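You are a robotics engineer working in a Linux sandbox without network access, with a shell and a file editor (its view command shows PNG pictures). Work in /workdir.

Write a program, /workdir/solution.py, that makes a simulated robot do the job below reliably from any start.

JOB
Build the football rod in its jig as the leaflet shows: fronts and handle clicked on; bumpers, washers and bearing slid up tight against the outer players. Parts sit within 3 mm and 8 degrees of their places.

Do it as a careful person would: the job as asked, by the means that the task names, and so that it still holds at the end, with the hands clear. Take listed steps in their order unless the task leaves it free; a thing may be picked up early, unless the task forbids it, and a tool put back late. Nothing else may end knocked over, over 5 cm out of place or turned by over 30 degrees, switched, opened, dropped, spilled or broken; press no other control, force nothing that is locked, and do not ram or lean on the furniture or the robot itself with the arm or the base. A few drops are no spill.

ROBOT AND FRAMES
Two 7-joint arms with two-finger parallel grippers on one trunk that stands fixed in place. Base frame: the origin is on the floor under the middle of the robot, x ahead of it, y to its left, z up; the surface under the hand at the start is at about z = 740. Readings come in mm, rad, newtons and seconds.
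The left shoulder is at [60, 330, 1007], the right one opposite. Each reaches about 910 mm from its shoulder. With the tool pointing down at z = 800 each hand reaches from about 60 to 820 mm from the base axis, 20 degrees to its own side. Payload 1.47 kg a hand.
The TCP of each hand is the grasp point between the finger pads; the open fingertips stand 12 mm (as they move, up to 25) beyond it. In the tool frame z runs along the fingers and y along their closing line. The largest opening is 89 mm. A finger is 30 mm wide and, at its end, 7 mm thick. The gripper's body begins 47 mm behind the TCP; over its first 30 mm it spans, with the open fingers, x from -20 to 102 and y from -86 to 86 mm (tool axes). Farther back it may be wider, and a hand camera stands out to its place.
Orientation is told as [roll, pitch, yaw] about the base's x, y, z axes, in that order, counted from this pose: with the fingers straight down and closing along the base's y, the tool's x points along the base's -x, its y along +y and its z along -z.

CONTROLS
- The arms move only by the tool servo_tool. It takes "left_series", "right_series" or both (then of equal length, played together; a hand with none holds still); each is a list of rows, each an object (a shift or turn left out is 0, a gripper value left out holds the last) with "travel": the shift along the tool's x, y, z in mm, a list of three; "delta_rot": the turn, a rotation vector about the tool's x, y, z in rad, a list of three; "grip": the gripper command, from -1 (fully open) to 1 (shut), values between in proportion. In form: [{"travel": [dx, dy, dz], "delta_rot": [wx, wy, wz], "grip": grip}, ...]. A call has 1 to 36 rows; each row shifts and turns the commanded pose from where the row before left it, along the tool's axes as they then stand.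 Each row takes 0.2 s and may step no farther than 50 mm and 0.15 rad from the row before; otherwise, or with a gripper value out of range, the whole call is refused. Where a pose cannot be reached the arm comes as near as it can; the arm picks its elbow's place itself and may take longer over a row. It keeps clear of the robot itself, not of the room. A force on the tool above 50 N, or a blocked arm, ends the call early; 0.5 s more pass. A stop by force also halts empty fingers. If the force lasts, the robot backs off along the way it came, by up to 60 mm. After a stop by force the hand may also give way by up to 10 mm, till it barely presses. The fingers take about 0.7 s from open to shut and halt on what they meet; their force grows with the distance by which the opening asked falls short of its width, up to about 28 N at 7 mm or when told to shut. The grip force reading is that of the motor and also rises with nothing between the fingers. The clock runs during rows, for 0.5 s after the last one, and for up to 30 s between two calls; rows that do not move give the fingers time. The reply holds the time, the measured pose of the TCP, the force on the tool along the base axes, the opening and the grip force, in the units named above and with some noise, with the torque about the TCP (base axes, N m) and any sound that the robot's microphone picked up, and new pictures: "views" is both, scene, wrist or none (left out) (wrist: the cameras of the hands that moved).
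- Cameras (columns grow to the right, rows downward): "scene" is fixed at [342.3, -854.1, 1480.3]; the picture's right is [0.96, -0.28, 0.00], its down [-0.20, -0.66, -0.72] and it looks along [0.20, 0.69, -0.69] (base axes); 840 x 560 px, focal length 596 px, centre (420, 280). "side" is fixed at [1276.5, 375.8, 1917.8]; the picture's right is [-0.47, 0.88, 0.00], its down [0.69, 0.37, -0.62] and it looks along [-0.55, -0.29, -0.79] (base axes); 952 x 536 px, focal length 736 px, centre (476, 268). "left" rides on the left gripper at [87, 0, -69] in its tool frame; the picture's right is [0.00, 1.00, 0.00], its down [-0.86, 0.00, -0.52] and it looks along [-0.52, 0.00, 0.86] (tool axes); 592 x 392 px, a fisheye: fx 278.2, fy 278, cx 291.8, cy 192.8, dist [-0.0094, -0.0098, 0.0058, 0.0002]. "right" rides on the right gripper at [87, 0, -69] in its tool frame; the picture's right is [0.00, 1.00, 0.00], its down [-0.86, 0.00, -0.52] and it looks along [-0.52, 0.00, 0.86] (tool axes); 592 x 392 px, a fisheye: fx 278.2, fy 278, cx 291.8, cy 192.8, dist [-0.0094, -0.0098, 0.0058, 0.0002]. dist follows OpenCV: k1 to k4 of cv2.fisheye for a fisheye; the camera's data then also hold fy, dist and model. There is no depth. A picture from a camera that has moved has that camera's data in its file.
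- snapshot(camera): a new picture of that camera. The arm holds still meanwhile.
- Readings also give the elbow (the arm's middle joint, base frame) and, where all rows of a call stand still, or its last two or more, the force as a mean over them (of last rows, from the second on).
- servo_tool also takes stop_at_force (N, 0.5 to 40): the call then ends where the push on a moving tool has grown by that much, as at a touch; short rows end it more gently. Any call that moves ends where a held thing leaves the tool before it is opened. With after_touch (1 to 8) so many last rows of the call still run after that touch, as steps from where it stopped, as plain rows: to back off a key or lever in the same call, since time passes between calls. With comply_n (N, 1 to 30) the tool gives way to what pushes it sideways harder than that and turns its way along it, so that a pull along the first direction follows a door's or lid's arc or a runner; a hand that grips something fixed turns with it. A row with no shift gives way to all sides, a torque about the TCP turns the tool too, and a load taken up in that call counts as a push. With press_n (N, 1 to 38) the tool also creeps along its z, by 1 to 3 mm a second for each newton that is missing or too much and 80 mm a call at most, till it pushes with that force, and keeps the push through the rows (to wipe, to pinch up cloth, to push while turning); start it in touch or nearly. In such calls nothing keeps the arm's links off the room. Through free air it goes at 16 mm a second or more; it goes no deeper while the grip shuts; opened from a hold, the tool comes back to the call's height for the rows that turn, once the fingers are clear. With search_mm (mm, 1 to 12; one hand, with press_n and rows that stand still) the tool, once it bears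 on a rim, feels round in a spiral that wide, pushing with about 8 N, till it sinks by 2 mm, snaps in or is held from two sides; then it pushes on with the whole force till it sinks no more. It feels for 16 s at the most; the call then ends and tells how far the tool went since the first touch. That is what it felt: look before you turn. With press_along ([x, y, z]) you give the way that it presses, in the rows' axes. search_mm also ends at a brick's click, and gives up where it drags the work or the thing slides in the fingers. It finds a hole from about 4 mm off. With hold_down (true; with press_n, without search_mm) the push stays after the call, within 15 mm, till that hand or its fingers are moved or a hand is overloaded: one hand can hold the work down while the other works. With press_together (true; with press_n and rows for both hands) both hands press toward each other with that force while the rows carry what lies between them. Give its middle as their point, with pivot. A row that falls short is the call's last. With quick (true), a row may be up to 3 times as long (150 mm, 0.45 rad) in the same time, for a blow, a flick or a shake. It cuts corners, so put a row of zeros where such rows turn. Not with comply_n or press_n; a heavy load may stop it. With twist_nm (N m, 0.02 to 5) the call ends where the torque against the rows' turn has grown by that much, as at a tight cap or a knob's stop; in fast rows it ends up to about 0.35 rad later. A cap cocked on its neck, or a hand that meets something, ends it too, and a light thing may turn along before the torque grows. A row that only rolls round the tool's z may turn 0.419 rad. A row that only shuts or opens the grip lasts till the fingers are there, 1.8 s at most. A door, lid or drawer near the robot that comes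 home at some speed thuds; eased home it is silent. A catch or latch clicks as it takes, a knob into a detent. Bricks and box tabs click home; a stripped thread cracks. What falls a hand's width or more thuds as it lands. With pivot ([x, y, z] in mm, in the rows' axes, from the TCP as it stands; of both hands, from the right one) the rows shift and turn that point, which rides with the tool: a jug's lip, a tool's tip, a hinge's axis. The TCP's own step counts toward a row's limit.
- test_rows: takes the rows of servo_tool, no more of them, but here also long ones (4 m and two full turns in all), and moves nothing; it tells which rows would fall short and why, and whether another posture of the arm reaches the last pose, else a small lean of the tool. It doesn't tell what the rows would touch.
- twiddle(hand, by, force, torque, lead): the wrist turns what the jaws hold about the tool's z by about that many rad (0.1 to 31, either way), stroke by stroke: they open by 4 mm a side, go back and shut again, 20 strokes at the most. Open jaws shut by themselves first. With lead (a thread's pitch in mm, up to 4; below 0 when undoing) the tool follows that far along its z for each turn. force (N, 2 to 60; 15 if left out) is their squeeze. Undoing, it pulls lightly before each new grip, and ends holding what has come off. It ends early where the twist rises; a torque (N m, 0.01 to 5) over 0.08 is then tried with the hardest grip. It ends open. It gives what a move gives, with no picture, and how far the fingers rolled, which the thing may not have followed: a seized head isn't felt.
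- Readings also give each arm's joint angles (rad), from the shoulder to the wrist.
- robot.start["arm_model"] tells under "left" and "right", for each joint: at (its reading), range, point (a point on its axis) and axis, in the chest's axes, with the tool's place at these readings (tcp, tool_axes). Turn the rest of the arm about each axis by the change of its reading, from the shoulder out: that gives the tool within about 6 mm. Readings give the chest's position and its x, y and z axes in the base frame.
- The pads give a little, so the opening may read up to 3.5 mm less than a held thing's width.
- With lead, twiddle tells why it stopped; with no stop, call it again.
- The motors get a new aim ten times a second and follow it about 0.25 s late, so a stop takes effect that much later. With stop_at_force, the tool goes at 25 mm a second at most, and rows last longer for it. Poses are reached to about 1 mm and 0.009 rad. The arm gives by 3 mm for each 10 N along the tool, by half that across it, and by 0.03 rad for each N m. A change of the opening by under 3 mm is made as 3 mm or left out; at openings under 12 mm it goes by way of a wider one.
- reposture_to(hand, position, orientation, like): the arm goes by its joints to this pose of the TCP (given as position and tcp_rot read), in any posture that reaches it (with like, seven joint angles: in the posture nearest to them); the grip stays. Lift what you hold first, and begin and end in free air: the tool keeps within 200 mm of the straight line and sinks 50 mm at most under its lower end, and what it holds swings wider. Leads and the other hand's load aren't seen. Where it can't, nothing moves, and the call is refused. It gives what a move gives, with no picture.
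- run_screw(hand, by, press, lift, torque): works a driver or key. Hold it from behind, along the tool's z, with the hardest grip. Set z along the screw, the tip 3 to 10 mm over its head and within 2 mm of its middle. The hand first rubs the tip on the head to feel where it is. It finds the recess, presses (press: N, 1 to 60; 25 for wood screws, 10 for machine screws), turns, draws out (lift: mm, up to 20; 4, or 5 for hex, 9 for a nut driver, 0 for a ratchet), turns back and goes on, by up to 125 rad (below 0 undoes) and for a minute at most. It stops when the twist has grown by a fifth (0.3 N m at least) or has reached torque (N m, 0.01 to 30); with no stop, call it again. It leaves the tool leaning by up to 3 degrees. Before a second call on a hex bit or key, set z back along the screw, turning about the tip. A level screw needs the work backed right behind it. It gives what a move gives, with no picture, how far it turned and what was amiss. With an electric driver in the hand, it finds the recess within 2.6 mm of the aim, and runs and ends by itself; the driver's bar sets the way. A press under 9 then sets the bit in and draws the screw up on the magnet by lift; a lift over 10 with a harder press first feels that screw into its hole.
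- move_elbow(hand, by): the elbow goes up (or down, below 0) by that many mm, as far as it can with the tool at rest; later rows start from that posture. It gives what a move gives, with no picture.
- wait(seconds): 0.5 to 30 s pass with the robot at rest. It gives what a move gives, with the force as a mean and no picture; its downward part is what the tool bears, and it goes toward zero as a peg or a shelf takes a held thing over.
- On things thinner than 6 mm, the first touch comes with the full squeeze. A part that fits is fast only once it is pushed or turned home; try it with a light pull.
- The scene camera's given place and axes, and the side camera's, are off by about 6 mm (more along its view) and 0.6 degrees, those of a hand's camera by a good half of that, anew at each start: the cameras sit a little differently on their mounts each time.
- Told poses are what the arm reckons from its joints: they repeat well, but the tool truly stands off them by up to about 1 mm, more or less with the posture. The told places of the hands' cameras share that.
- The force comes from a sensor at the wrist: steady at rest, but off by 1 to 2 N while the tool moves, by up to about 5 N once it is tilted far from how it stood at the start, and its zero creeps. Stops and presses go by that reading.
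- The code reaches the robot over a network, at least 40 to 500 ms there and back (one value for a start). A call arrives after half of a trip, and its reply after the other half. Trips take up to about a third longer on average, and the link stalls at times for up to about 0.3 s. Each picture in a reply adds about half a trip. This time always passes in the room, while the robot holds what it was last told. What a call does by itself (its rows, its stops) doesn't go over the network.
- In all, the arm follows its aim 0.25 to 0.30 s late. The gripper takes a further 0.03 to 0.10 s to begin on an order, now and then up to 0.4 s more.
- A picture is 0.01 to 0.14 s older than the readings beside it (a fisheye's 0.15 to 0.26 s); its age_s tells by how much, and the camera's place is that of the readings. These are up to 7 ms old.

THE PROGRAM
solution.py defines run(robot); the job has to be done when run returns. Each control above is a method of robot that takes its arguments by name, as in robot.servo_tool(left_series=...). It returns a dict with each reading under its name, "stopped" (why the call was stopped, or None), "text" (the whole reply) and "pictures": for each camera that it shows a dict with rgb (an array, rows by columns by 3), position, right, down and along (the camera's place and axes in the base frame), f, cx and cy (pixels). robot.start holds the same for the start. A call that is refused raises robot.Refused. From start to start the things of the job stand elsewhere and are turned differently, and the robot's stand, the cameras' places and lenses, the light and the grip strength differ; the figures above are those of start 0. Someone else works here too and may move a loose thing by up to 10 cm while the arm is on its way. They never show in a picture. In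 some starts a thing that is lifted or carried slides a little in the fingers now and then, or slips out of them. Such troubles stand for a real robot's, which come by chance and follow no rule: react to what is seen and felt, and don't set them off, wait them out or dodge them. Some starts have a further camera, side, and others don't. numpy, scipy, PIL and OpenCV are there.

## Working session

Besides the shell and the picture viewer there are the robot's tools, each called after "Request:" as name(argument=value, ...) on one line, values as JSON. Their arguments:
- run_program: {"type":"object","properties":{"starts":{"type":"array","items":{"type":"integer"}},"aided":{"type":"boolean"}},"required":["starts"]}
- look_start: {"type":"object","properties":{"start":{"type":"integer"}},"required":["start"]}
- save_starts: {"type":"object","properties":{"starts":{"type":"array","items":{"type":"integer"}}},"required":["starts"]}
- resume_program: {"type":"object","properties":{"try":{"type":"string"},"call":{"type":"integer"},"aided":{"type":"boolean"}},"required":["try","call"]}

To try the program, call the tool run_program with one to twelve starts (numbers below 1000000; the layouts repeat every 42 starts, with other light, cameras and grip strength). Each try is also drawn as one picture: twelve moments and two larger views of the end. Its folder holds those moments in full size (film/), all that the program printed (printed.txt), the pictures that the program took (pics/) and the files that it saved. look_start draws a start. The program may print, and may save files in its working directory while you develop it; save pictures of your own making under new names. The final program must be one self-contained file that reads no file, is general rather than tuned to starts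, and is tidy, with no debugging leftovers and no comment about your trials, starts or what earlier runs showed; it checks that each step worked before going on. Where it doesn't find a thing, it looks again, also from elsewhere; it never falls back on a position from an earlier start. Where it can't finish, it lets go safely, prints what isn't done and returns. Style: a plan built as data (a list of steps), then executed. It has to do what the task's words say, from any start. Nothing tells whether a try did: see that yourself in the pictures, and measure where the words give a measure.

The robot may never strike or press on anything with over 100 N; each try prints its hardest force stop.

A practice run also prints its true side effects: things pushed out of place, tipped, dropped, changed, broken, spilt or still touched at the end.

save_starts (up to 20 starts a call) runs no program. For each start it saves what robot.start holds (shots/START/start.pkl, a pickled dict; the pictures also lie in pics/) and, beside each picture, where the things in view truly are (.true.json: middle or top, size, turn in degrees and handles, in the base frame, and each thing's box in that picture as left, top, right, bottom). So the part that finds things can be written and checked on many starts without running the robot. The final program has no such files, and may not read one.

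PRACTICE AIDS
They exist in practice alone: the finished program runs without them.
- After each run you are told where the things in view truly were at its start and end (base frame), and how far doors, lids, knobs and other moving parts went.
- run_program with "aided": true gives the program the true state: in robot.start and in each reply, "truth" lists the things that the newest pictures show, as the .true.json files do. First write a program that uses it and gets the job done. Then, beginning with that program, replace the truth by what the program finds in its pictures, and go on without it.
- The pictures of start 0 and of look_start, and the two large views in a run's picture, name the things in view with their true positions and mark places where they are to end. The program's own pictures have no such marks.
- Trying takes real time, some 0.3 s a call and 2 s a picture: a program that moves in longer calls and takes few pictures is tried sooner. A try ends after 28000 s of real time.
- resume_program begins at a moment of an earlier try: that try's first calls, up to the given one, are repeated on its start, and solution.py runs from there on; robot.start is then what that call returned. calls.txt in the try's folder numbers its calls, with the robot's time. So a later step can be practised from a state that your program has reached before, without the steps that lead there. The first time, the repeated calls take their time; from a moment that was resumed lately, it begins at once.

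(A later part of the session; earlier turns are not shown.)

```bash
cd /workdir && cat src/30_hands.py src/40_bench.py
```

```text
# ---------------------------------------------------------------- the hands

OPEN = 88.8
SPAN = 636.0
FOLDED = 260.0
WRIST = 247.0
CAMERA = np.array([87.0, 0.0, -69.0])


class Trouble(Exception):
    """A step went otherwise than planned."""


def tip_length(width):
    """How far the fingertips stand beyond the TCP at an opening."""
    return np.sqrt(55.0 ** 2 - (width / 2 - 9.0) ** 2) - 29.9


def finger_boxes(width):
    """The fingers, their links and the palm, in the tool's frame."""
    half, tip = width / 2, tip_length(width)
    parts = [((-15, 15), (half, half + 7), (tip - 10, tip)), ((-15, 15), (half, half + 12), (tip - 45, tip - 10)),
             ((-16, 16), (half - 2, half + 24), (tip - 60, tip - 45)), ((-18, 18), (0, half + 45), (tip - 105, tip - 60))]
    return np.array([box(xs, side * np.array(ys), zs) for xs, ys, zs in parts for side in (-1, 1)])


@lru_cache(64)
def gripper_boxes(width):
    body = [box((-20, 102), (-50, 50), (-77, -47)), box((-45, 110), (-52, 52), (-140, -77)), box((-60, 60), (-60, 60), (-300, -140))]
    return np.concatenate([finger_boxes(width), body])


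def tool_pose(position, yaw, lean=(0, 0, 0)):
    """Fingers down, turned by yaw and then leant by a rotation vector of the base frame."""
    return pose(position, lean) @ pose(turn=(0, 0, yaw)) @ TOOL_DOWN


def yaw_and_lean(T):
    axis = np.cross(-Z, T[:3, 2])
    lean = unit(axis) * np.arctan2(np.linalg.norm(axis), -T[2, 2])
    return yaw_of(pose(turn=-lean) @ T @ TOOL_DOWN), lean


class Hand:
    """One arm with its gripper and camera. load is the thing it holds, held that thing's pose in the tool's frame."""

    def __init__(self, rig, name):
        self.rig, self.name = rig, name
        self.side = 1 if name == "left" else -1
        self.shoulder = np.add(rig.reading["chest position"], rig.reading["arm_model"][name]["point"][0])
        self.mount, self.balance = np.eye(4), white_balance(rig.reading["pictures"][name])
        self.load, self.held = None, None
        self.aim = self.tool
        self.yaw = self.wound_yaw(self.aim)

    @property
    def tool(self):
        turn = Rotation.from_euler("xyz", self.rig.reading[self.name + "_tcp_rot"]).as_rotvec()
        return pose(self.rig.reading[self.name + "_position"], turn) @ TOOL_DOWN

    @property
    def width(self):
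        return self.rig.reading[self.name + "_width"]

    @property
    def shut(self):
        return self.width < 2

    @property
    def grip_force(self):
        return self.rig.reading[self.name + "_grip_force"]

    @property
    def force(self):
        return np.array(self.rig.reading[self.name + "_wrist_force"], float)

    @property
    def twist(self):
        """How far the upper arm is rolled from the posture with the elbow up. Rows let it drift toward the joints' ends."""
        return abs(self.rig.reading[self.name + "_joint angles"][2])

    def posture(self, position, axis, yaw):
        """How far the wrist is from the shoulder (the arm spans 648 mm) and the last joint from its stop (0 to 2 pi)."""
        out = position - WRIST * axis - self.shoulder
        along = out @ axis
        aside = np.sqrt(np.maximum(np.sum(out ** 2, -1) - along ** 2, 0))
        return np.hypot(along, aside - 76), self.side * (yaw - np.arctan2(out[..., 1], out[..., 0]))

    def wound_yaw(self, T):
        """The yaw of a tool pose, counted the way round that the last joint allows."""
        yaw = yaw_and_lean(T)[0]
        return yaw - self.side * 2 * np.pi * np.floor((self.posture(T[:3, 3], T[:3, 2], yaw)[1] + 0.3) / (2 * np.pi))

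    def stretch(self, T):
        return self.posture(T[:3, 3], T[:3, 2], 0)[0]

    def reaches(self, T, span=SPAN):
        stretch, turn = self.posture(T[:3, 3], T[:3, 2], self.wound_yaw(T))
        from_other_arm = np.linalg.norm(T[:2, 3] - self.shoulder[:2] * (1, -1))
        return 165 < stretch < span and 0.12 < turn < 2 * np.pi - 0.45 and from_other_arm > 280

    def drawn_in(self, T):
        """The tool pose, moved level toward the shoulder if it is out of reach."""
        return shifted(T, 1.2 * max(self.stretch(T) - SPAN - 4, 0) * unit((self.shoulder - T[:3, 3]) * (1, 1, 0)))

    def boxes(self, width):
        """The gripper at an opening, with its load, in the tool's frame."""
        gripper = gripper_boxes(round(width))
        return np.concatenate([gripper, self.held @ self.load.kind.boxes]) if self.load else gripper

    def line(self, start, yaw, goal, step, count=None):
        """Poses from start to goal, turning the way that the wrist allows, and the yaw at the end."""
        lean, (end_yaw, end_lean) = yaw_and_lean(start)[1], yaw_and_lean(goal)
        turn = wrap(end_yaw - yaw)
        if abs(turn) > 0.35:
            turn = self.wound_yaw(goal) - yaw
        swing = np.hypot(turn, np.linalg.norm(end_lean - lean)) + 0.4 * min(abs(turn), np.linalg.norm(end_lean - lean))
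        count = count or int(max(distance(start, goal) / step, swing / 0.13)) + 1
        poses = [tool_pose(start[:3, 3] + (goal[:3, 3] - start[:3, 3]) * s, yaw + turn * s, lean + (end_lean - lean) * s)
                 for s in np.arange(1, count + 1) / count]
        return poses, yaw + turn

    def move(self, *goals, step=45.0, width=None, **options):
        return self.rig.move({self: goals}, step, width, **options)

    def settle(self, goal, tolerance=0.5):
        return self.rig.settle({self: goal}, tolerance)

    def swing(self, goal):
        """Goes by the joints to a pose high in the air with the fingers down, and ends with the elbow up."""
        robot, out, yaw = self.rig.robot, goal[:3, 3] - self.shoulder, self.wound_yaw(goal)
        like = [-self.side * np.arctan2(out[1], out[0]), 0, 0, 2, 0, 1.2, self.posture(goal[:3, 3], -Z, yaw)[1] - np.pi]
        with suppress(robot.Refused):
            self.rig.reading.update(robot.reposture_to(hand=self.name, position=goal[:3, 3].tolist(),
                                                       orientation=[0, 0, float(wrap(yaw))], like=[float(a) for a in like]))
            self.aim, self.yaw = self.tool, self.wound_yaw(self.tool)

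    def ease_arm(self):
        """Helps an arm that has fallen short of its goal: the elbow goes up, and a folded arm also out."""
        with suppress(self.rig.robot.Refused):
            self.rig.reading.update(self.rig.robot.move_elbow(hand=self.name, by=150))
        if self.stretch(self.tool) < FOLDED:
            self.move(shifted(self.aim, 70 * Z + 55 * unit((self.tool[:3, 3] - self.shoulder) * (1, 1, 0))), step=20)

    def grip(self, width):
        self.rig.grip([self], width)
        return self.width

    def view(self, picture):
        return View(picture, self.balance, self.mount, self.tool @ finger_boxes(self.width))

    def look(self):
        time.sleep(0.25)  # a picture is that much older than its readings
        self.rig.reading.update(self.rig.robot.snapshot(camera=self.name))
        return self.view(self.rig.reading["pictures"][self.name])


class Rig:
    """The robot with its latest readings."""

    def __init__(self, robot):
        self.robot, self.reading = robot, dict(robot.start)
        self.left, self.right = Hand(self, "left"), Hand(self, "right")
        self.hands = (self.left, self.right)
        self.snaps = 0

    def send(self, series, **options):
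        reply = self.robot.servo_tool(**{hand.name + "_series": rows for hand, rows in series.items()}, **options)
        self.reading.update(reply)
        self.snaps += any(line.startswith("heard") and "snap" in line for line in reply["text"].splitlines())
        for hand in self.hands:
            if hand.load:
                hand.load.pose = hand.tool @ hand.held
        return reply["stopped"] or ("out of reach" if "out of reach" in reply["text"] else None)

    def grip(self, hands, width):
        self.send({hand: [{"grip": float(np.clip(1 - 2 * width / OPEN, -1, 1))}] for hand in hands})

    def move(self, goals, step=45.0, width=None, **options):
        """Moves one hand or both through their goal poses. Returns why it was stopped, or None."""
        paths = {hand: [hand.aim] for hand in goals}
        yaws = {hand: hand.yaw for hand in goals}
        for leg in zip(*goals.values()):
            count = max(len(hand.line(paths[hand][-1], yaws[hand], goal, step)[0]) for hand, goal in zip(goals, leg))
            for hand, goal in zip(goals, leg):
                poses, yaws[hand] = hand.line(paths[hand][-1], yaws[hand], goal, step, count)
                paths[hand] += poses
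        length = len(next(iter(paths.values())))
        for first in range(0, length - 1, 36):
            series = {}
            for hand, path in paths.items():
                steps = [inverse(a) @ b for a, b in zip(path[first:first + 36], path[first + 1:])]
                series[hand] = [{"travel": T[:3, 3].tolist(), "delta_rot": turn_of(T).tolist()} for T in steps]
                if width is not None:
                    series[hand][0]["grip"] = float(np.clip(1 - 2 * width / OPEN, -1, 1))
            stopped = self.send(series, **options)
            for hand, path in paths.items():
                self.track(hand, path[first:first + 37], stopped or "press_n" in options)
            if stopped:
                return stopped
        return None

    @staticmethod
    def track(hand, path, cut_short):
        """Keeps up with where the arm is commanded to be, which its readings scatter round."""
        reached = min(range(len(path)), key=lambda i: np.linalg.norm((path[i] - hand.tool) * (100, 100, 100, 1)))
        for T in path[1:reached + 1] + [hand.tool]:
            hand.yaw += wrap(yaw_and_lean(T)[0] - hand.yaw)
        off = inverse(path[-1]) @ hand.tool
        loaded = np.linalg.norm(hand.force) > 4
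        share = 1.0 if cut_short or (np.linalg.norm(off[:3, 3]) > 2.5 and not loaded) else 0.0 if loaded else 0.3
        hand.aim = path[-1] @ pose(share * off[:3, 3], share * turn_of(off))

    def settle(self, goals, tolerance=0.5):
        """Moves to the goals and trims the positions until the readings agree with them."""
        stopped = self.move({hand: [goal] for hand, goal in goals.items()}, 25.0)
        for _ in range(3):
            offs = {hand: goal[:3, 3] - hand.tool[:3, 3] for hand, goal in goals.items()}
            trims = {hand: [shifted(hand.aim, 0.6 * off)] for hand, off in offs.items() if np.linalg.norm(off) > tolerance}
            if stopped or not trims:
                break
            stopped = self.move(trims)
        return stopped


# ---------------------------------------------------------------- what is known of the table

FLAT = (4, 4, 0.3, 0.003, 0.003, 0.06)
FREE = (8, 8, 8, 0.25, 0.25, 0.25)


class Thing:
    """A thing with its pose, which is None while unknown. It is loose until it is built in."""

    def __init__(self, kind):
        self.kind, self.pose, self.loose = kind, None, True


class Bench:
    """The things on the table and the two hands over it."""

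    def __init__(self, robot):
        self.rig = Rig(robot)
        self.jig, self.rack, self.rest, self.leaflet, self.rod = (Thing(kind) for kind in (JIG, RACK, REST, LEAFLET, ROD))
        self.players = [Thing(kind) for kind in (BACK, FRONT) for _ in NESTS]
        self.fittings = [Thing(kind) for kind, _ in RACK_SEATS]
        self.parts = [*self.players, *self.fittings, self.rod]
        self.outer_nests, self.tried = {}, []

    def hand(self, side):
        return self.rig.left if side > 0 else self.rig.right

    def loose(self, kind):
        return [thing for thing in self.parts if thing.kind is kind and thing.loose]

    def boxes(self, *without, among=None):
        things = among or (*self.parts, self.jig, self.rack, self.rest, self.leaflet)
        return np.array([B for thing in things if thing.pose is not None and thing not in without
                         for B in thing.pose @ thing.kind.boxes]).reshape(-1, 4, 4)

    def room(self, *without):
        """The boxes that a hand must keep clear of."""
        return np.concatenate([[TABLE_BOX], self.boxes(*without)])

    def fit(self, thing, views, starts, sigma, radii=(8, 5, 3, 2), frame=None):
        return best_fit(views, thing.kind.solids, starts, sigma, radii, self.boxes(thing), frame)

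    def drift(self, view):
        """How the jig in this picture stands off its known pose: the error of the arm in this posture."""
        fit = self.fit(self.jig, [view], self.jig.pose, (1.5, 1.5, 0.5, 0, 0, 0.002), (5, 3, 2))
        return fit.pose @ inverse(self.jig.pose) if fit.agreement > 0.55 and fit.count > 50 else np.eye(4)

    def refit(self, thing, view):
        """Corrects the pose of a thing at rest from a close picture. False if it is not there."""
        fit = max((self.fit(thing, [view], thing.pose, FLAT, radii, pose(thing.pose[:3, 3])) for radii in ((14, 8, 5, 3, 2), (4, 3, 2, 2))),
                  key=lambda fit: fit.agreement)
        if fit.agreement > 0.45:
            thing.pose = fit.pose
        return fit.agreement > 0.45

    def taken(self, thing, T):
        """Whether another part is already known to lie at T."""
        return any(other is not thing and other.pose is not None and other.kind is thing.kind and distance(other.pose, T) < 12
                   for other in self.parts)


# ---------------------------------------------------------------- moving about

HIGH = TABLE + 240


def at_height(T, height):
    return shifted(T, max(height - T[2, 3], 0) * Z)


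def high_route(bench, hand, goal, width):
    """Up, across and down, at the lowest height at which the empty hand is clear of all things."""
    start, body, room = hand.aim, hand.boxes(width), bench.room()
    for height in np.arange(min(TABLE + 125, goal[2, 3] + distance(start, goal)), TABLE + 400, 6):
        up, over = (hand.drawn_in(at_height(T, height)) for T in (start, goal))
        if all(clearance(T @ body, room, 15) >= 15 for T in [up, *hand.line(up, hand.yaw, over, 12)[0]]):
            return [T for T, beside in ((up, start), (over, goal)) if distance(T, beside) > 0.5] + [goal]
    raise Trouble("there is no free way for the hand")


CELL = 5.0
GRID = np.moveaxis(np.mgrid[150:1000:CELL, -720:680:CELL], 0, -1)


def paint(image, points, value):
    cv2.fillConvexPoly(image, cv2.convexHull(np.round(points[:, 1::-1]).astype(np.int32)), value)


def height_map(boxes):
    """The top of what stands in or close by each cell of the grid; something flat may lie anywhere."""
    tops = np.full(GRID.shape[:2], TABLE + 10, np.float32)
    for points in sorted((box_corners([B]) for B in boxes), key=lambda points: points[:, 2].max()):
        paint(tops, (points[:, :2] - GRID[0, 0]) / CELL, max(points[:, 2].max(), TABLE + 10))
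    return cv2.dilate(tops, np.ones((5, 5)))


def carrying_map(hand, tops, poses, yaws):
    """For each cell, how high the TCP must be to take these orientations, and the cost: how far the load could fall."""
    heights = []
    for B in hand.boxes(hand.width):
        outlines, shape = [box_corners([B]) @ T[:3, :3].T for T in poses], np.zeros((141, 141), np.uint8)
< truncated lines 329-355 >
...r part in (np.s_[:1], np.s_[:], np.s_[-1:]))
    (coming, back), (going, on) = cheapest_ways(first[1], start), cheapest_ways(last[1], goal)
    spot = np.argmin(1.001 * coming + going + len(turning) * swing[1])

    def stand(T, cell, height):
        return shifted(T, (*GRID.reshape(-1, 2)[cell], height) - T[:3, 3])

    def leg(T, heights, links):
        cells = [spot]
        while links[cells[-1]] >= 0:
            cells.append(links[cells[-1]])
        poses = [stand(T, cells[i], heights[cells[max(i - 3, 0):i + 4]].max()) for i in range(0, len(cells) - 2, 3)]
        return poses + [at_height(T, heights[cells[-5:]].max())]

    swung = [stand(T, spot, swing[0][spot]) for T in turning] if len(turning) > 2 else []
    path = [start]
    for T in [*leg(start, first[0], back)[::-1], *swung, *leg(goal, last[0], on)]:
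        if distance(T, path[-1]) > 3 or angle_between(T, path[-1]) > 0.02:
            path.append(T)
    return path[1:] + [goal]


def park(bench, hand):
    goal = tool_pose((330, hand.side * 480, HIGH), hand.side * np.pi / 2)
    if distance(hand.tool, goal) > 20:
        go(bench, hand, goal)


def go(bench, hand, goal, width=None):
    """Takes an empty hand to a pose. A long way is made high up by the joints, as is any with a twisted arm."""
    if distance(hand.tool, goal) > 200 or hand.twist > 0.8:
        if hand.tool[2, 3] < HIGH - 30:
            hand.move(hand.drawn_in(at_height(hand.aim, HIGH)))
        if hand.tool[2, 3] > HIGH - 90:
            hand.swing(hand.drawn_in(tool_pose((*backed(goal, WRIST)[:2, 3], HIGH), yaw_and_lean(goal)[0])))
    stopped = hand.move(*high_route(bench, hand, goal, width or hand.width), width=width)
    if distance(hand.tool, goal) > 8 or angle_between(hand.tool, goal) > 0.1:
        hand.ease_arm()
        raise Trouble(f"the {hand.name} hand did not arrive ({stopped})")


def travel(bench, hand, goal, width=None):
    """Takes the hand to a pose, with the other one out of its way."""
    park(bench, bench.hand(-hand.side))
    go(bench, hand, goal, width)


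def viewpoint(bench, hand, point, away, yaws, leans=(0, 0.3, 0.6)):
    """A free tool pose from which the camera sees the point from that far away, or None."""
    outward = np.cross(unit((point - hand.shoulder) * (1, 1, 0)), Z)
    for lean, yaw in product(leans, yaws):
        T = tool_pose(point, yaw, lean * outward) @ pose(away * np.array([0.34, 0, -0.94]) - CAMERA)
        if hand.reaches(T) and clearance(T @ gripper_boxes(OPEN), bench.room(), 15) >= 15:
            return T
    return None


def look_at(bench, point, away, yaws=(np.pi, 0, np.pi / 2, -np.pi / 2), leans=(0, 0.3, 0.6), hands=None):
    """A picture of the point from the nearest hand that can take it."""
    for hand in hands or sorted(bench.rig.hands, key=lambda hand: np.linalg.norm(hand.tool[:3, 3] - point)):
        T = viewpoint(bench, hand, point, away, yaws, leans)
        if T is not None:
            travel(bench, hand, T, max(hand.width, 60))
            return hand.look()
    raise Trouble("no hand can look there")


# ---------------------------------------------------------------- finding things

def turns(count, T):
    return [pose(turn=(0, 0, 2 * np.pi * i / count)) @ T for i in range(count)]


def askew(most, step, height):
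    return [flat_pose(0, 0, height, yaw) for yaw in np.arange(-most, most + step / 2, step)]


def stances(kind):
    """The ways a part can rest on the table over the origin, in groups that differ only by a turn."""
    if kind in (BACK, FRONT):
        ways = [(48, (0, 0, 0)), (48, np.pi * X)]
    elif kind is HANDLE:
        ways = [(48, (0, 0, 0))]
    else:
        ways = [(24, (0, 0, 0)), (1, -np.pi / 2 * X), (12, -0.85 * X)]
    return [turns(count, grounded(kind, pose(turn=turn))) for count, turn in ways]


def grounded(kind, T, level=TABLE):
    """The pose raised or lowered so that the part touches that level."""
    return shifted(T, (level - min(apply(T, solid.points)[:, 2].min() for solid in kind.solids if solid.colour)) * Z)


def levelled(kind, T):
    """The pose with the part's axis, or its face, turned level or upright, whichever is nearer."""
    axis = T[:3, 2] if kind in (BACK, FRONT) else T[:3, 1]
    goal = np.sign(axis[2]) * Z if abs(axis[2]) > 0.7 else unit(axis * (1, 1, 0))
    middle = box_corners(T @ kind.boxes).mean(0)
    return pose(middle, unit(np.cross(axis, goal)) * np.arccos(min(axis @ goal, 1))) @ pose(-middle) @ T


def find_jig(bench):
    """Finds the jig in the hands' pictures, from higher up if need be."""
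    views = [hand.view(bench.rig.reading["pictures"][hand.name]) for hand in bench.rig.hands]
    for y in (None, 0, 200, -200):
        if y is not None:
            views = [look_at(bench, np.array([520, y, TABLE]), 400, (0, np.pi / 2, -np.pi / 2))]
        for view in views:
            found = Scan(view, (570, 30), (140, 250), TABLE + RIM, 215).run(JIG.solids, askew(0.2, 0.025, TABLE))
            if found and found[0][0] > 0.65:
                bench.jig.pose = bench.fit(bench.jig, [view], found[0][1], (5, 5, 0, 0, 0, 0.03)).pose
                return
    raise Trouble("the jig is not to be seen")


def calibrate(bench, side):
    """Learns from pictures of an outer nest how a hand's camera sits on its mount, and just where that nest is."""
    hand, jig = bench.hand(side), bench.jig
    nest = apply(jig.pose, (0, side * NESTS[0], RIM))
    views = [look_at(bench, nest, 145, [side * yaw], [lean], [hand])
             for yaw, lean in ((0.3, 0), (np.pi / 2, 0), (np.pi, 0), (np.pi, 0.5))]
    starts = [jig.pose @ pose((x, y, 0)) for x, y in product((-7, 0, 7), repeat=2)]
    start = bench.fit(jig, views[2:3], starts, (6, 6, 3, 0, 0, 0.02), (14, 8, 5, 3)).pose
    start = shifted(start, (TABLE - start[2, 3]) * Z)
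    fit = Fit(views, JIG.solids, lambda x, view: inverse(view.told @ pose(x[4:7], x[7:])) @ start @ flat_pose(*x[:4]),
              (5, 5, 1, 0.02, 4, 4, 4, 0.01, 0.01, 0.01), (24, 14, 8, 5, 3, 2))
    if fit.agreement < 0.65:
        raise Trouble("the pictures of the jig do not agree")
    hand.mount, seen = pose(fit.x[4:7], fit.x[7:]), start @ flat_pose(*fit.x[:4])
    bench.outer_nests[side] = apply(seen, side * NESTS[0] * Y)
    left, right = (bench.outer_nests.get(end, apply(seen, end * NESTS[0] * Y)) for end in (1, -1))
    jig.pose = flat_pose(*(left + right) / 2, np.arctan2(right[0] - left[0], left[1] - right[1]))


def find_rack_and_rod(bench):
    """Finds the rack with the fittings and the rod on its rest; the leaflet stands behind that."""
    jig = bench.jig.pose
    for side, away, y in ((-1, 300, -40), (1, 260, 0), (-1, 230, -90)):
        view = look_at(bench, apply(jig, (120, y, 24)), away, [0], hands=[bench.hand(side)])
        racks = Scan(view, apply(jig, (125, -45, 0)), (70, 140), TABLE + 24, 215).run(FULL_RACK, askew(0.21, 0.015, TABLE))
        rods = Scan(view, apply(jig, (205, -40, 0)), (70, 140), TABLE + 28, ROD_END).run(
            ROD_WITH_REST, askew(0.12, 0.008, TABLE + ROD_ON_REST))
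        if racks[0][0] > 0.42 and rods[0][0] > 0.42:
            break
    else:
        raise Trouble("the rack and the rod are not to be seen")
    bench.rack.pose = fit_pose([view], FULL_RACK, racks[0][1], (4, 4, 0, 0, 0, 0.02), (5, 3, 2), bench.boxes()).pose
    for thing, (_, seat) in zip(bench.fittings, RACK_SEATS):
        thing.pose = bench.rack.pose @ seat
    bench.rod.pose = fit_pose([view], ROD_WITH_REST, rods[0][1], (3, 0, 0, 0, 0, 0.01), (4, 3, 2)).pose
    bench.leaflet.pose = shifted(bench.rod.pose, -ROD_ON_REST * Z)
    find_sleeve(bench)
    bench.rest.pose = bench.leaflet.pose = shifted(bench.rod.pose, -ROD_ON_REST * Z)


def find_strayed_rod(bench):
    """Finds the rod wherever it lies between the leaflet and the front of the jig."""
    rod, jig = bench.rod, bench.jig.pose
    views = [look_at(bench, apply(jig, (x, y, 30)), 270, [yaw], hands=[bench.hand(side)])
             for side, y in ((1, 60), (-1, -200)) for x, yaw in ((40, np.pi), (140, 0))]
    guesses = []
    for view, height in product(views[2:], TABLE + np.array([ROD_RADIUS, 32, 56])):
        scan = Scan(view, apply(jig, (90, -70, 0)), (180, 30), height, ROD_END)
        guesses += [T for _, T in scan.run(ROD.solids[:1], askew(0.24, 0.012, height))[:3]]
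    fit = bench.fit(rod, views, guesses, (5, 0, 12, 0.03, 0, 0.02), (12, 8, 5, 3, 2))
    if fit.agreement < 0.5:
        raise Trouble("the rod is not to be seen")
    rod.pose = fit.pose
    find_sleeve(bench)


def find_sleeve(bench):
    """Fixes the rod's place along its length by its black end."""
    rod = bench.rod
    sleeve = rod.pose @ pose((0, SLEEVE / 2 - ROD_END, 0))
    view = look_at(bench, sleeve[:3, 3], 220, (0, -np.pi / 2), hands=[bench.rig.right])
    found = Scan(view, sleeve[:3, 3], (30, 140), sleeve[2, 3], SLEEVE).run(SLEEVE_END, [shifted(sleeve, sleeve[:3, 3] * (-1, -1, 0))])
    for _, T in found[:4]:
        fit = best_fit([view], SLEEVE_END, [T @ pose(x * X) for x in (-5, 0, 5)], (3, 3, 0, 0, 0, 0.005), (5, 3, 2))
        along = apply(inverse(sleeve), fit.pose[:3, 3])
        if fit.agreement > 0.55 and abs(along[0]) < 8:
            rod.pose = rod.pose @ pose((0, along[1], 0))
            return
    raise Trouble("the rod's black end is not to be seen")


def spot_players(bench, view, middle, reach):
    """Notes where the halves that are not known yet lie in a picture, each right side up."""
    for _ in range(2):
        scan = Scan(view, middle, reach, TABLE + 10, 60, bench.boxes(among=bench.players))
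        for score, T in scan.run(BACK.solids, turns(48, pose(TABLE * Z)), "orange"):
            T = fit_pose([view], BACK.solids, T, FLAT, (5, 3, 2)).pose
            unknown = [thing for thing in bench.loose(FRONT if striped(view, T) else BACK) if thing.pose is None]
            if score > 0.4 and unknown and clearance(T @ BACK.boxes, bench.boxes(), 1) > -4:
                fit = bench.fit(unknown[0], [view], T, FLAT, (4, 3, 2))
                if fit.agreement > 0.5:
                    unknown[0].pose = fit.pose


def find_players(bench, kind, side):
    """Looks over one side of the table for the halves that lie there."""
    for x, y, yaw in ((520, 330, 0), (450, 280, np.pi), (640, 460, 0), (400, 480, np.pi)):
        if all(thing.pose is not None for thing in bench.loose(kind)):
            return
        view = look_at(bench, np.array([x, side * y, TABLE]), 340, [yaw, side * np.pi / 2], hands=[bench.hand(side)])
        spot_players(bench, view, (580, side * 340), (320, 280))


def identify(bench, thing, views, guess):
    """The pose of the thing if close pictures show it resting anywhere near the guess, else None."""
    kind, room = thing.kind, bench.room(thing)
    starts = [guess @ pose(turn=tilt * X) for tilt in (0, -0.7, 0.7)]
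    near_tall = clearance(guess @ kind.boxes, bench.boxes(among=[bench.jig, bench.rod]), 70) < 70
    for rise, view in product((0, PLATE, 30, BED + 8)[:4 if near_tall else 2], views):
        scan = Scan(view, guess[:3, 3], (35, 35), TABLE + rise + 12, 60, () if rise else bench.boxes(thing, among=bench.parts))
        starts += [T for group in stances(kind) for _, T in scan.run(kind.solids, [shifted(T, rise * Z) for T in group])]
    if kind is HANDLE:
        starts += [T @ pose(turn=np.pi * Z) for T in starts]
    fits = [bench.fit(thing, views, T, FREE, (12, 8, 5, 3, 2, 2)) for T in starts]
    fits = [fit for fit in fits if fit.count > 40 and -15 < clearance(fit.pose @ kind.boxes, room, 7) < 7 and not bench.taken(thing, fit.pose)]
    best = max(fits, key=lambda fit: fit.all_round - 20 / fit.count, default=None)
    if best is None or best.all_round - 20 / best.count < 0.45:
        return None
    flat = levelled(kind, best.pose)
    for level in (TABLE, TABLE + RACK_FLOOR, TABLE + PLATE):
        T = grounded(kind, flat, level)
        if distance(T, flat) < 4 and angle_between(T, best.pose) < 0.2 and -3 < clearance(T @ kind.boxes, room, 2) < 1:
            fit = bench.fit(thing, views, T, FLAT, (4, 3, 2), pose(T[:3, 3]))
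            if fit.all_round > best.all_round - 0.15:
                return fit.pose
    return max(best.pose, grounded(kind, best.pose), key=lambda T: T[2, 3])


def examine(bench, thing, guess):
    """Looks closely from two sides at what may be the thing, which may have shifted a stand as it fell. True if it is."""
    with suppress(Trouble):
        views = [look_at(bench, guess[:3, 3], 170, yaws) for yaws in ((np.pi, 0, 0.8, -0.8), (np.pi / 2, -np.pi / 2, 2.4, -2.4))]
        for stand in (bench.rack, bench.rest):
            fit = bench.fit(stand, views, [stand.pose @ pose(x * X) for x in (-12, -6, 0, 6, 12)], (5, 1, 0, 0, 0, 0.02), (5, 3, 2))
            if fit.agreement > 0.5 and fit.count > 250 and distance(fit.pose, stand.pose) > 3:
                stand.pose = fit.pose
        thing.pose = identify(bench, thing, views, guess)
    return thing.pose is not None


def candidates(bench, thing, view, middle):
    """Poses at which a picture may show the thing, the likeliest first."""
    masks = np.concatenate([bench.boxes(among=bench.parts), bench.boxes(among=[bench.jig])[1:]])
    scan, colour = Scan(view, middle, (170, 170), TABLE + 12, 60, masks), "orange" if thing in bench.players else None
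    fits = [bench.fit(thing, [view], T, (3, 3, 8, 0.1, 0.1, 0.1), (4, 3, 2, 2))
            for group in stances(thing.kind) for score, T in scan.run(thing.kind.solids, group, colour)[:6] if score > 0.3]
    return [fit.pose for fit in sorted(fits, key=lambda fit: -fit.all_round) if fit.all_round > 0.4 and fit.pose[0, 3] > TABLE_EDGE]


def search(bench, thing, last):
    """Looks for a part, first round the pose where it was last and then over the whole table."""
    thing.pose, near, tried = None, last[:2, 3], []
    places = sorted(product((330, 520, 720), (-480, -240, 0, 240, 480)), key=lambda place: np.linalg.norm(place - near))
    for place, yaws in [(near, (np.pi, 0.8, -0.8)), *((place, (0, np.pi / 2, -np.pi / 2, np.pi)) for place in (near, *places))]:
        with suppress(Trouble):
            guesses = candidates(bench, thing, look_at(bench, np.array([*place, TABLE]), 260, yaws), place)
            for T in guesses[:2] + [last]:
                if all(distance(T, other) > 20 for other in tried):
                    tried.append(T)
                    if examine(bench, thing, T):
                        return
    raise Trouble(f"a {thing.kind.name} is nowhere to be seen")


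def look_round(bench, point):
    """Sees whether the loose parts near a point still lie where they were, and looks for those that do not."""
    for thing in [*bench.players, *bench.fittings]:
        if thing.loose and thing.pose is not None and np.linalg.norm(thing.pose[:3, 3] - point) < 170:
            if not bench.refit(thing, look_at(bench, thing.pose[:3, 3], 180)):
                search(bench, thing, thing.pose)
```

```bash
cd /workdir && cat src/50_grasps.py src/70_plan.py
```

```text
# ---------------------------------------------------------------- taking hold

HOVER = 45.0
DROP = 8.0  # how far a part may fall when it is set down with the fingertips beyond it
UPSIDE_DOWN = pose(HALF * Z, np.pi * X)
Grasp = namedtuple("Grasp", "cost tool width firm", defaults=[True])
Plan = namedtuple("Plan", "cost hand thing stance grasp opening")


def pad_pose(tip, yaw, lean, width):
    """The tool pose that puts the middle of the fingertips at tip when they are that far apart."""
    return backed(tool_pose(tip, yaw, lean), tip_length(width))


def top_grasps(kind):
    """Holds across a half from its top, each where enough of the pads bears on its widest piece."""
    flanks = [(34.0, corners(np.r_[-7:6, 22:31], [0], np.arange(3, 12.0))), (26.0, corners(range(-27, -10), [0], range(4, 11))),
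              (23.6, corners(range(45, 52), [0], range(2, 6) if kind is FRONT else range(9, 13))),
              (22.0, corners(range(-58, -48), [0], range(3, 12)))]
    for at, yaw, lean, high in product(range(-64, 56, 2), (np.pi, 0), (0, -0.25, 0.25, -0.5, 0.5, -1.1, 1.1), (2, 5)):
        tip = (at, 0, high + 15 * abs(np.sin(lean)))
        for width, flank in flanks:
            x, _, z = apply(inverse(tool_pose(tip, yaw, lean * Y)), flank).T
            if np.any((np.abs(x) < 18) & (z < 2)):
                touch = flank[(np.abs(x) < 14.5) & (z < 0)]
                if len(touch) >= 25:
                    cost = 0.02 * abs(touch[:, 0].mean() - 2) + 15 / len(touch) + 2 * abs(lean) + 0.4 * (yaw == 0) + 0.2 * (high - 2)
                    yield Grasp(cost, pad_pose(tip, yaw, lean * Y, width), width)
                break


@lru_cache(None)
def player_grasps(kind):
    """Upside down, a half has the shape of the other kind."""
    return [*top_grasps(kind), *(grasp._replace(tool=UPSIDE_DOWN @ grasp.tool) for grasp in top_grasps(FRONT if kind is BACK else BACK))]


@lru_cache(None)
def ring_grasps(kind):
    """Holds across a round part with the camera toward its leading end (+y), the wrist leaning back from that end.

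    A ring that is hemmed in can also be lifted by its end faces."""
    width, grasps = 2.0 * kind.radius, []
    best_deep = {BUMPER: 7, WASHER: 5, BEARING: 8, HANDLE: 9}[kind]
    best_ahead = {BUMPER: 6, WASHER: 3, BEARING: 0, HANDLE: 0}[kind]
    aheads = (0, -12, 12, -26, 26) if kind is HANDLE else {best_ahead, 0, -6, -9, -12, 10}
    holds = list(product((0, -0.2, 0.2, 0.35, 0.5, 0.7, 0.9, 1.1, 1.3), (best_deep, 4, 2.5), aheads))
    if kind is WASHER:
        holds.append((1.3, 0.3, 11))
    for lean, deep, ahead in holds:
        tool = tool_pose((0, 0, 0), -np.pi / 2, lean * X) @ pose((-ahead, 0, deep - tip_length(width)))
        cost = abs(lean) + 0.15 * (best_deep - deep) + 0.04 * abs(ahead - best_ahead)
        grasps.append(Grasp(cost, tool, width, firm=kind is not BUMPER or ahead >= 0))
    if kind is not HANDLE:
        length = 2.0 * kind.half_length
        grasps += [Grasp(1 + 0.03 * abs(aside) - 0.04 * deep, pad_pose((aside, 0, -deep), 0, (0, 0, 0), length), length, firm=False)
                   for aside, deep in product((0, -8, 8), (2, -5))]
    return grasps


def same_poses(thing):
    """The poses that a part can be said to have once it is gripped, each with the cost of a hold from its top."""
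    if thing.kind in (BACK, FRONT):
        flat = levelled(thing.kind, thing.pose)
        return [(0, thing.pose)] + [(0.5, flat)] * int(0.08 < angle_between(flat, thing.pose) < 0.5)
    options = []
    for end in (1,) if thing.kind is HANDLE else (1, -1):
        axis = end * thing.pose[:3, 1]
        level = abs(axis[2]) < 0.8
        T = thing.pose.copy()
        T[:3, 0] = unit(np.cross(axis, Z if level else X))
        T[:3, 1], T[:3, 2] = axis, np.cross(T[:3, 0], axis)
        rolls = (0, -0.15, 0.15, -0.3, 0.3, -0.5, 0.5) if level else np.arange(24) * np.pi / 12
        options += [(1.5 * abs(roll) * level, T @ pose(turn=roll * Y)) for roll in rolls]
    return options


def open_gap(T, width, room):
    """How much room the fingers have at T, on their way there and while they shut, at the best of two openings."""
    shut = clearance(T @ gripper_boxes(round(width)), room, 6)
    if shut < 0.5:
        return shut, width
    return max((min(shut, *(clearance(backed(T, by) @ gripper_boxes(round(opening)), room, 6) for by in (0, 20, HOVER))), opening)
               for opening in (width + 6, width + 14))


def plan_grasp(bench, thing, goal, hands, firm=True):
    """The best hold that one of the hands can take on the thing where it lies and keep at the goal, or None.

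    A firm hold can push the thing along the rod. Holds like those tried before count as worse."""
    grasps = player_grasps(thing.kind) if thing in bench.players else ring_grasps(thing.kind)
    room, poses, best = bench.room(thing), same_poses(thing), None
    options = [(cost + grasp.cost, hand, stance, grasp)
               for grasp in grasps if goal[2, :3] @ grasp.tool[:3, 2] < -0.2 and grasp.firm >= firm
               for cost, stance in poses if stance[2, :3] @ grasp.tool[:3, 2] < -0.4 for hand in hands]
    for cost, hand, stance, grasp in sorted(options, key=lambda option: option[0]):
        if best and cost >= best.cost:
            break
        pick = stance @ grasp.tool
        if hand.reaches(pick) and hand.reaches(backed(pick, HOVER), SPAN + 6) and hand.reaches(goal @ grasp.tool):
            gap, opening = open_gap(pick, grasp.width, room)
            if gap >= 0.5:
                gap = min(gap, clearance(goal @ grasp.tool @ gripper_boxes(round(grasp.width + 6)), room, 6))
            cost += 0.5 * max(2 - gap, 0) + 0.2 * (opening < grasp.width + 10) + 0.0005 * hand.stretch(pick)
            cost += 0.8 * sum(other is hand and distance(T, pick) < 8 and angle_between(T, pick) < 0.15 for other, T in bench.tried)
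            if gap >= 0.5 and (not best or cost < best.cost):
                best = Plan(cost, hand, thing, stance, grasp, opening)
    return best


def free_spots(bench, thing, attitudes):
    """Poses in the given attitudes on the bare table in front of the jig, where both hands reach."""
    others, (x, y) = bench.boxes(thing), bench.jig.pose[:2, 3]
    places = [(x - back, y / 2 + aside, TABLE) for aside, back in product((0, 60, -60, 130, -130, 220, -220), (180, 240))]
    free = [place for place in places if clearance(pose(place) @ round_boxes(10, -60, 60)[:1], others, 80) > 50]
    return [grounded(thing.kind, flat_pose(*place, yaw) @ T) for place in free[:2] for T in attitudes
            for yaw in (np.pi / 2, -np.pi / 2, 0, np.pi)]


def take(bench, plan):
    """Grips a thing as planned, after a last look at it from just above."""
    hand, thing, grasp, before = plan.hand, plan.thing, plan.grasp, plan.thing.pose
    bench.tried.append((hand, plan.stance @ grasp.tool))
    travel(bench, hand, backed(plan.stance @ grasp.tool, HOVER), plan.opening)
    if not bench.refit(thing, hand.look()):
        search(bench, thing, before)
    if distance(before, thing.pose) > 5 or angle_between(before, thing.pose) > 0.12:
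        raise Trouble(f"the {thing.kind.name} is not where it was")
    stance = thing.pose @ inverse(before) @ plan.stance
    pick, thin = stance @ grasp.tool, np.ptp(box_corners(stance @ thing.kind.boxes)[:, 2]) < 6
    if clearance(pick @ gripper_boxes(round(hand.width)), bench.room(thing), 1) < -0.5:
        bench.tried.pop()
        raise Trouble(f"the fingers have no room beside the {thing.kind.name}")
    hand.settle(backed(pick, HOVER - 5), 0.7)
    hand.move(backed(hand.aim, 5 - HOVER - 5 * thin), step=8, stop_at_force=3 if thin else 5)
    if (pick[:3, 3] - hand.tool[:3, 3]) @ pick[:3, 2] > 2:
        hand.move(backed(hand.aim, HOVER))
        look_round(bench, pick[:3, 3])
        raise Trouble(f"the fingers met something beside the {thing.kind.name}")
    width = hand.grip(grasp.width - 3 if thing.kind is BUMPER else 0)
    if hand.shut or not grasp.width - 5 < width < grasp.width + 2.5:
        let_go(hand)
        search(bench, thing, stance)
        raise Trouble(f"the fingers shut on {width:.0f} mm, not on the {thing.kind.name}")
    hand.load, hand.held = thing, inverse(hand.tool) @ stance
    hand.held[1, 3] = 0


def let_go(hand, rise=HOVER):
    hand.load = None
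    hand.grip(min(max(hand.width, 16) + 9, OPEN))
    hand.move(backed(hand.aim, rise), step=20)


def lose_check(bench, hand, stopped):
    """Raises if the load has left the fingers, after looking for where it went."""
    thing = hand.load
    if "left the tool" in (stopped or "") or hand.shut:
        hand.load = None
        search(bench, thing, thing.pose)
        raise Trouble(f"the {thing.kind.name} slipped out of the fingers")


def way_out(bench, hand):
    """Tool poses that bring the load from under whatever is over it, to where it can be lifted."""
    room, body = bench.room(hand.load), hand.boxes(hand.width)
    start = shifted(hand.aim, 4 * Z)

    def clear(T, offsets, margin):
        return all(clearance(shifted(T, offset) @ body, room, margin + 1) > margin for offset in offsets)

    upward = np.outer((14, 24, 34, 50), Z)
    if clear(start, upward, -1):
        return []
    for length, angle in product(range(20, 200, 15), np.arange(16) * np.pi / 8):
        end = shifted(start, length * heading(angle))
        if hand.reaches(end) and clear(end, upward, 8) and clear(start, np.outer(range(10, length, 10), heading(angle)), 1):
            return [start, end]
    return []


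def carry(bench, hand, goal):
    """Carries the load, low over the things, till it is at the goal pose. Where it catches, it has slid in the fingers."""
    for _ in range(3):
        path, free = way_out(bench, hand), hand.force
        path += low_route(bench, hand, path[-1] if path else hand.aim, goal @ inverse(hand.held))
        stopped = hand.move(*path, step=18)
        lose_check(bench, hand, stopped)
        if stopped in (None, "out of reach") and distance(hand.tool, path[-1]) < 8 and np.linalg.norm(hand.force - free) < 8:
            return
        if stopped == "out of reach":
            hand.ease_arm()
        else:
            lose_check(bench, hand, hand.move(shifted(hand.tool, 6 * unit(hand.force - free) + 15 * Z), step=8))
            look_at_load(bench, hand)
    raise Trouble(f"the {hand.load.kind.name} could not be carried on ({stopped})")


def look_at_load(bench, hand):
    """Takes a picture and finds in it how the load sits in the fingers, where it may have slid or turned."""
    view, thing, tool = hand.look(), hand.load, hand.tool
    pads, others = backed(tool, -18), bench.boxes(thing)
    squeeze = hand.width / (2 * BUMPER.radius) if thing.kind is BUMPER else 1
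    solids, in_pads = composite([(thing.kind, np.diag([squeeze, 1, 1, 1]))]), inverse(pads) @ tool @ hand.held

    def moved(xs, zs, turns, sigma):
        starts = [pads @ pose((x, 0, z), turn * Y) @ in_pads for x, z, turn in product(xs, zs, turns)]
        return best_fit([view], solids, starts, sigma, (12, 8, 5, 3, 2)[len(turns) == 1:], others, pads)

    best = moved([0], [0], [0], (1.5, 0.3, 0.25, 0.003, 0.008, 0.01))
    slid = moved((-4, 0, 4), (-4, 0, 4), [0], (2.5, 0.3, 2.5, 0.003, 0.008, 0.01))
    turned = moved((-7, 0, 7), (-6, 0, 6), (-0.3, 0, 0.3), (4, 0.3, 4, 0.01, 0.12, 0.02))
    if max(slid.agreement, turned.agreement) < 0.72:
        far = moved((-16, -8, 0, 8, 16), (-24, -18, -12, 0, 10), (-0.7, 0, 0.7), (4, 0.3, 4, 0.01, 0.2, 0.02))
        turned = max(turned, far, key=lambda fit: fit.agreement)
    for fit, margin in ((slid, 0.08), (turned, 0.05 if angle_between(turned.pose, best.pose) > 0.07 else 0.25)):
        if fit.agreement > max(best.agreement + margin, 0.55):
            best = fit
    lose_check(bench, hand, "left the tool" if best.agreement < 0.4 and hand.grip_force < 1.5 else None)
    if best.agreement < 0.25:
        raise Trouble(f"it is not clear how the {thing.kind.name} is held")
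    thing.pose, hand.held = best.pose, inverse(tool) @ best.pose
    return view


def lower(hand, goal, above, beyond, force):
    """Lowers the load from that far above the goal till it is that far beyond or meets that force."""
    hand.settle(shifted(goal @ inverse(hand.held), above * Z), 0.7)
    return hand.move(shifted(hand.aim, -(above + beyond) * Z), step=2.5, stop_at_force=force)


def wriggle(hand, radius, way):
    """Takes the load once round a small circle while pressing it lightly that way."""
    start = hand.aim = hand.tool
    circle = [shifted(start, apply(pose(turn=angle * way), radius * X)) for angle in np.arange(10) * np.pi / 4]
    return hand.move(start, start, *circle, start, press_n=4, press_along=(way @ start[:3, :3]).tolist())


def set_down(bench, hand, goal):
    carry(bench, hand, shifted(goal, (DROP + 10) * Z))
    lose_check(bench, hand, lower(hand, goal, DROP + 4, 6, 3))
    let_go(hand)


def put_aside(bench, hand):
    """Sets the load down on the free table, if there is a spot that suits its hold."""
    for spot in free_spots(bench, hand.load, resting_attitudes(hand.load)):
        T = spot @ inverse(hand.held)
        if hand.reaches(T) and clearance(T @ gripper_boxes(round(hand.width + 9)), bench.room(hand.load), 1) > -DROP:
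            return set_down(bench, hand, spot)


def fetch(bench, things, goal, hands):
    """Takes the handiest of the things in a hold that suits the goal, and returns the hand.

    Where there is no such hold, a thing is first brought to a better place."""
    for _ in range(4):
        if all(thing.pose is None for thing in things):
            search(bench, things[0], goal)
        known = [thing for thing in things if thing.pose is not None]
        known = [thing for thing in known if clearance(thing.pose @ thing.kind.boxes, goal @ thing.kind.boxes) < 5] or known
        plans = [plan for plan in (plan_grasp(bench, thing, goal, hands) for thing in known) if plan]
        if plans:
            plan = min(plans, key=lambda plan: plan.cost)
            take(bench, plan)
            return plan.hand
        if not any(relay(bench, thing) for thing in known) and not any(rake(bench, thing) for thing in known):
            break
    for thing in known:
        search(bench, thing, thing.pose)
    raise Trouble(f"no {things[0].kind.name} can be taken hold of")


def resting_attitudes(thing):
    """How a part may be set down: level the right way up, else on end so that it tips that way, else level as it is."""
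    if thing.kind in (BACK, FRONT):
        return [np.eye(4)] if thing.pose[2, 2] > 0 else [pose(turn=slope * Y) for slope in (-1.05, -1.2, 1.05)] + [UPSIDE_DOWN]
    return [np.eye(4)] if abs(thing.pose[2, 1]) < 0.8 else [pose(turn=-slope * X) for slope in (np.pi / 2, 1.15)]


def relay(bench, thing):
    """Moves a thing to the free table in front of the jig. False if no hand can take it."""
    for spot in free_spots(bench, thing, resting_attitudes(thing)):
        plan = plan_grasp(bench, thing, shifted(spot, DROP * Z), bench.rig.hands, firm=False)
        if plan and (distance(spot, thing.pose) > 20 or angle_between(spot, thing.pose) > 0.3):
            take(bench, plan)
            set_down(bench, plan.hand, spot)
            search(bench, thing, spot)
            return True
    return False


def rake(bench, thing):
    """Pushes a thing that is out of reach or hemmed in over the table with shut fingers. False if there is no way."""
    room, body = bench.room(thing), thing.pose @ thing.kind.boxes
    middle = box_corners(body).mean(0) * (1, 1, 0) + (TABLE + 3) * Z
    hand = min(bench.rig.hands, key=lambda hand: np.linalg.norm(middle - hand.shoulder))
    home = np.arctan2(*(hand.shoulder - middle)[1::-1])
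    for turn, lean in product(sorted(np.arange(-7, 9) * np.pi / 8, key=abs), (0, 0.3, 0.6)):
        way = heading(home + turn)
        if any(clearance(pose(d * way + Z) @ body, room, 1) < 0 for d in (10, 35, 60, 85)):
            continue
        for behind in range(20, 90, 4):
            start = pad_pose(middle - behind * way + 4 * lean * Z, home + turn + hand.side * np.pi / 2, lean * np.cross(Z, heading(home)), 0)
            if clearance(start @ gripper_boxes(0), body, 7) >= 7:
                break
        end = shifted(start, 85 * way)
        if all(hand.reaches(T) and clearance(T @ gripper_boxes(0), room, 3) > 1 for T in (backed(start, HOVER), start, end)):
            travel(bench, hand, backed(start, HOVER), 0.1)
            if not hand.move(start, step=8, stop_at_force=4):
                hand.move(end, step=8, stop_at_force=8)
            hand.move(shifted(hand.aim, HOVER * Z - 8 * way))
            search(bench, thing, shifted(thing.pose, 70 * way))
            return True
    return False


# ---------------------------------------------------------------- the plan

LEFT, RIGHT = 1, -1
ATTEMPTS = 10
Step = namedtuple("Step", "name action arguments")
PLAN = [
    Step("find the jig", find_jig, ()),
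    Step("learn the left camera", calibrate, (LEFT,)),
    Step("learn the right camera", calibrate, (RIGHT,)),
    Step("find the rack and the rod", find_rack_and_rod, ()),
    Step("find the backs", find_players, (BACK, RIGHT)),
    Step("find the fronts", find_players, (FRONT, LEFT)),
    Step("lay the left back in its nest", seat_back, (NESTS[0],)),
    Step("lay the middle back in its nest", seat_back, (NESTS[1],)),
    Step("lay the right back in its nest", seat_back, (NESTS[2],)),
    Step("lay the rod over the pins", lay_rod, ()),
    Step("click the right front on", click_front, (NESTS[2],)),
    Step("click the middle front on", click_front, (NESTS[1],)),
    Step("click the left front on", click_front, (NESTS[0],)),
    Step("slide the left bumper on", fit_ring, (BUMPER, LEFT)),
    Step("slide the right bumper on", fit_ring, (BUMPER, RIGHT)),
    Step("slide the left washer on", fit_ring, (WASHER, LEFT)),
    Step("slide the right washer on", fit_ring, (WASHER, RIGHT)),
    Step("slide the bearing on", fit_ring, (BEARING, RIGHT)),
    Step("click the handle on", click_handle, ()),
    Step("see that the right side is still tight", fit_ring, (BEARING, RIGHT)),
    Step("see that the left side is still tight", fit_ring, (WASHER, LEFT)),
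]


def empty_hands(bench):
    """Sets what a hand holds down on the free table, or else lowers it where it is till it touches, and lets go."""
    rig = bench.rig
    for hand in rig.hands:
        if hand.shut:
            hand.load = None
        if hand.load not in (None, bench.rod):
            with suppress(Trouble):
                put_aside(bench, hand)
    holding = [hand for hand in rig.hands if hand.load]
    if holding:
        rig.move({hand: [shifted(hand.aim, -120 * Z)] for hand in holding}, 5, stop_at_force=4)
        for hand in holding:
            hand.load = None
        rig.grip(holding, max(hand.width for hand in holding) + 12)
        rig.move({hand: [backed(hand.aim, HOVER)] for hand in holding}, 20)


def perform(bench, step):
    """Does a step, trying again from what is then seen if it goes wrong. False if it stays undone."""
    for _ in range(ATTEMPTS):
        try:
            step.action(bench, *step.arguments)
            return True
        except Exception as trouble:
            print(f"{step.name}: {trouble}")
            empty_hands(bench)
    return False


def run(robot):
    bench = Bench(robot)
    undone = list(PLAN)
    while undone and perform(bench, undone[0]):
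        undone.pop(0)
    for hand in bench.rig.hands:
        with suppress(Trouble):
            park(bench, hand)
    print("Not done: " + "; ".join(step.name for step in undone) if undone else "The football rod is built.")
```

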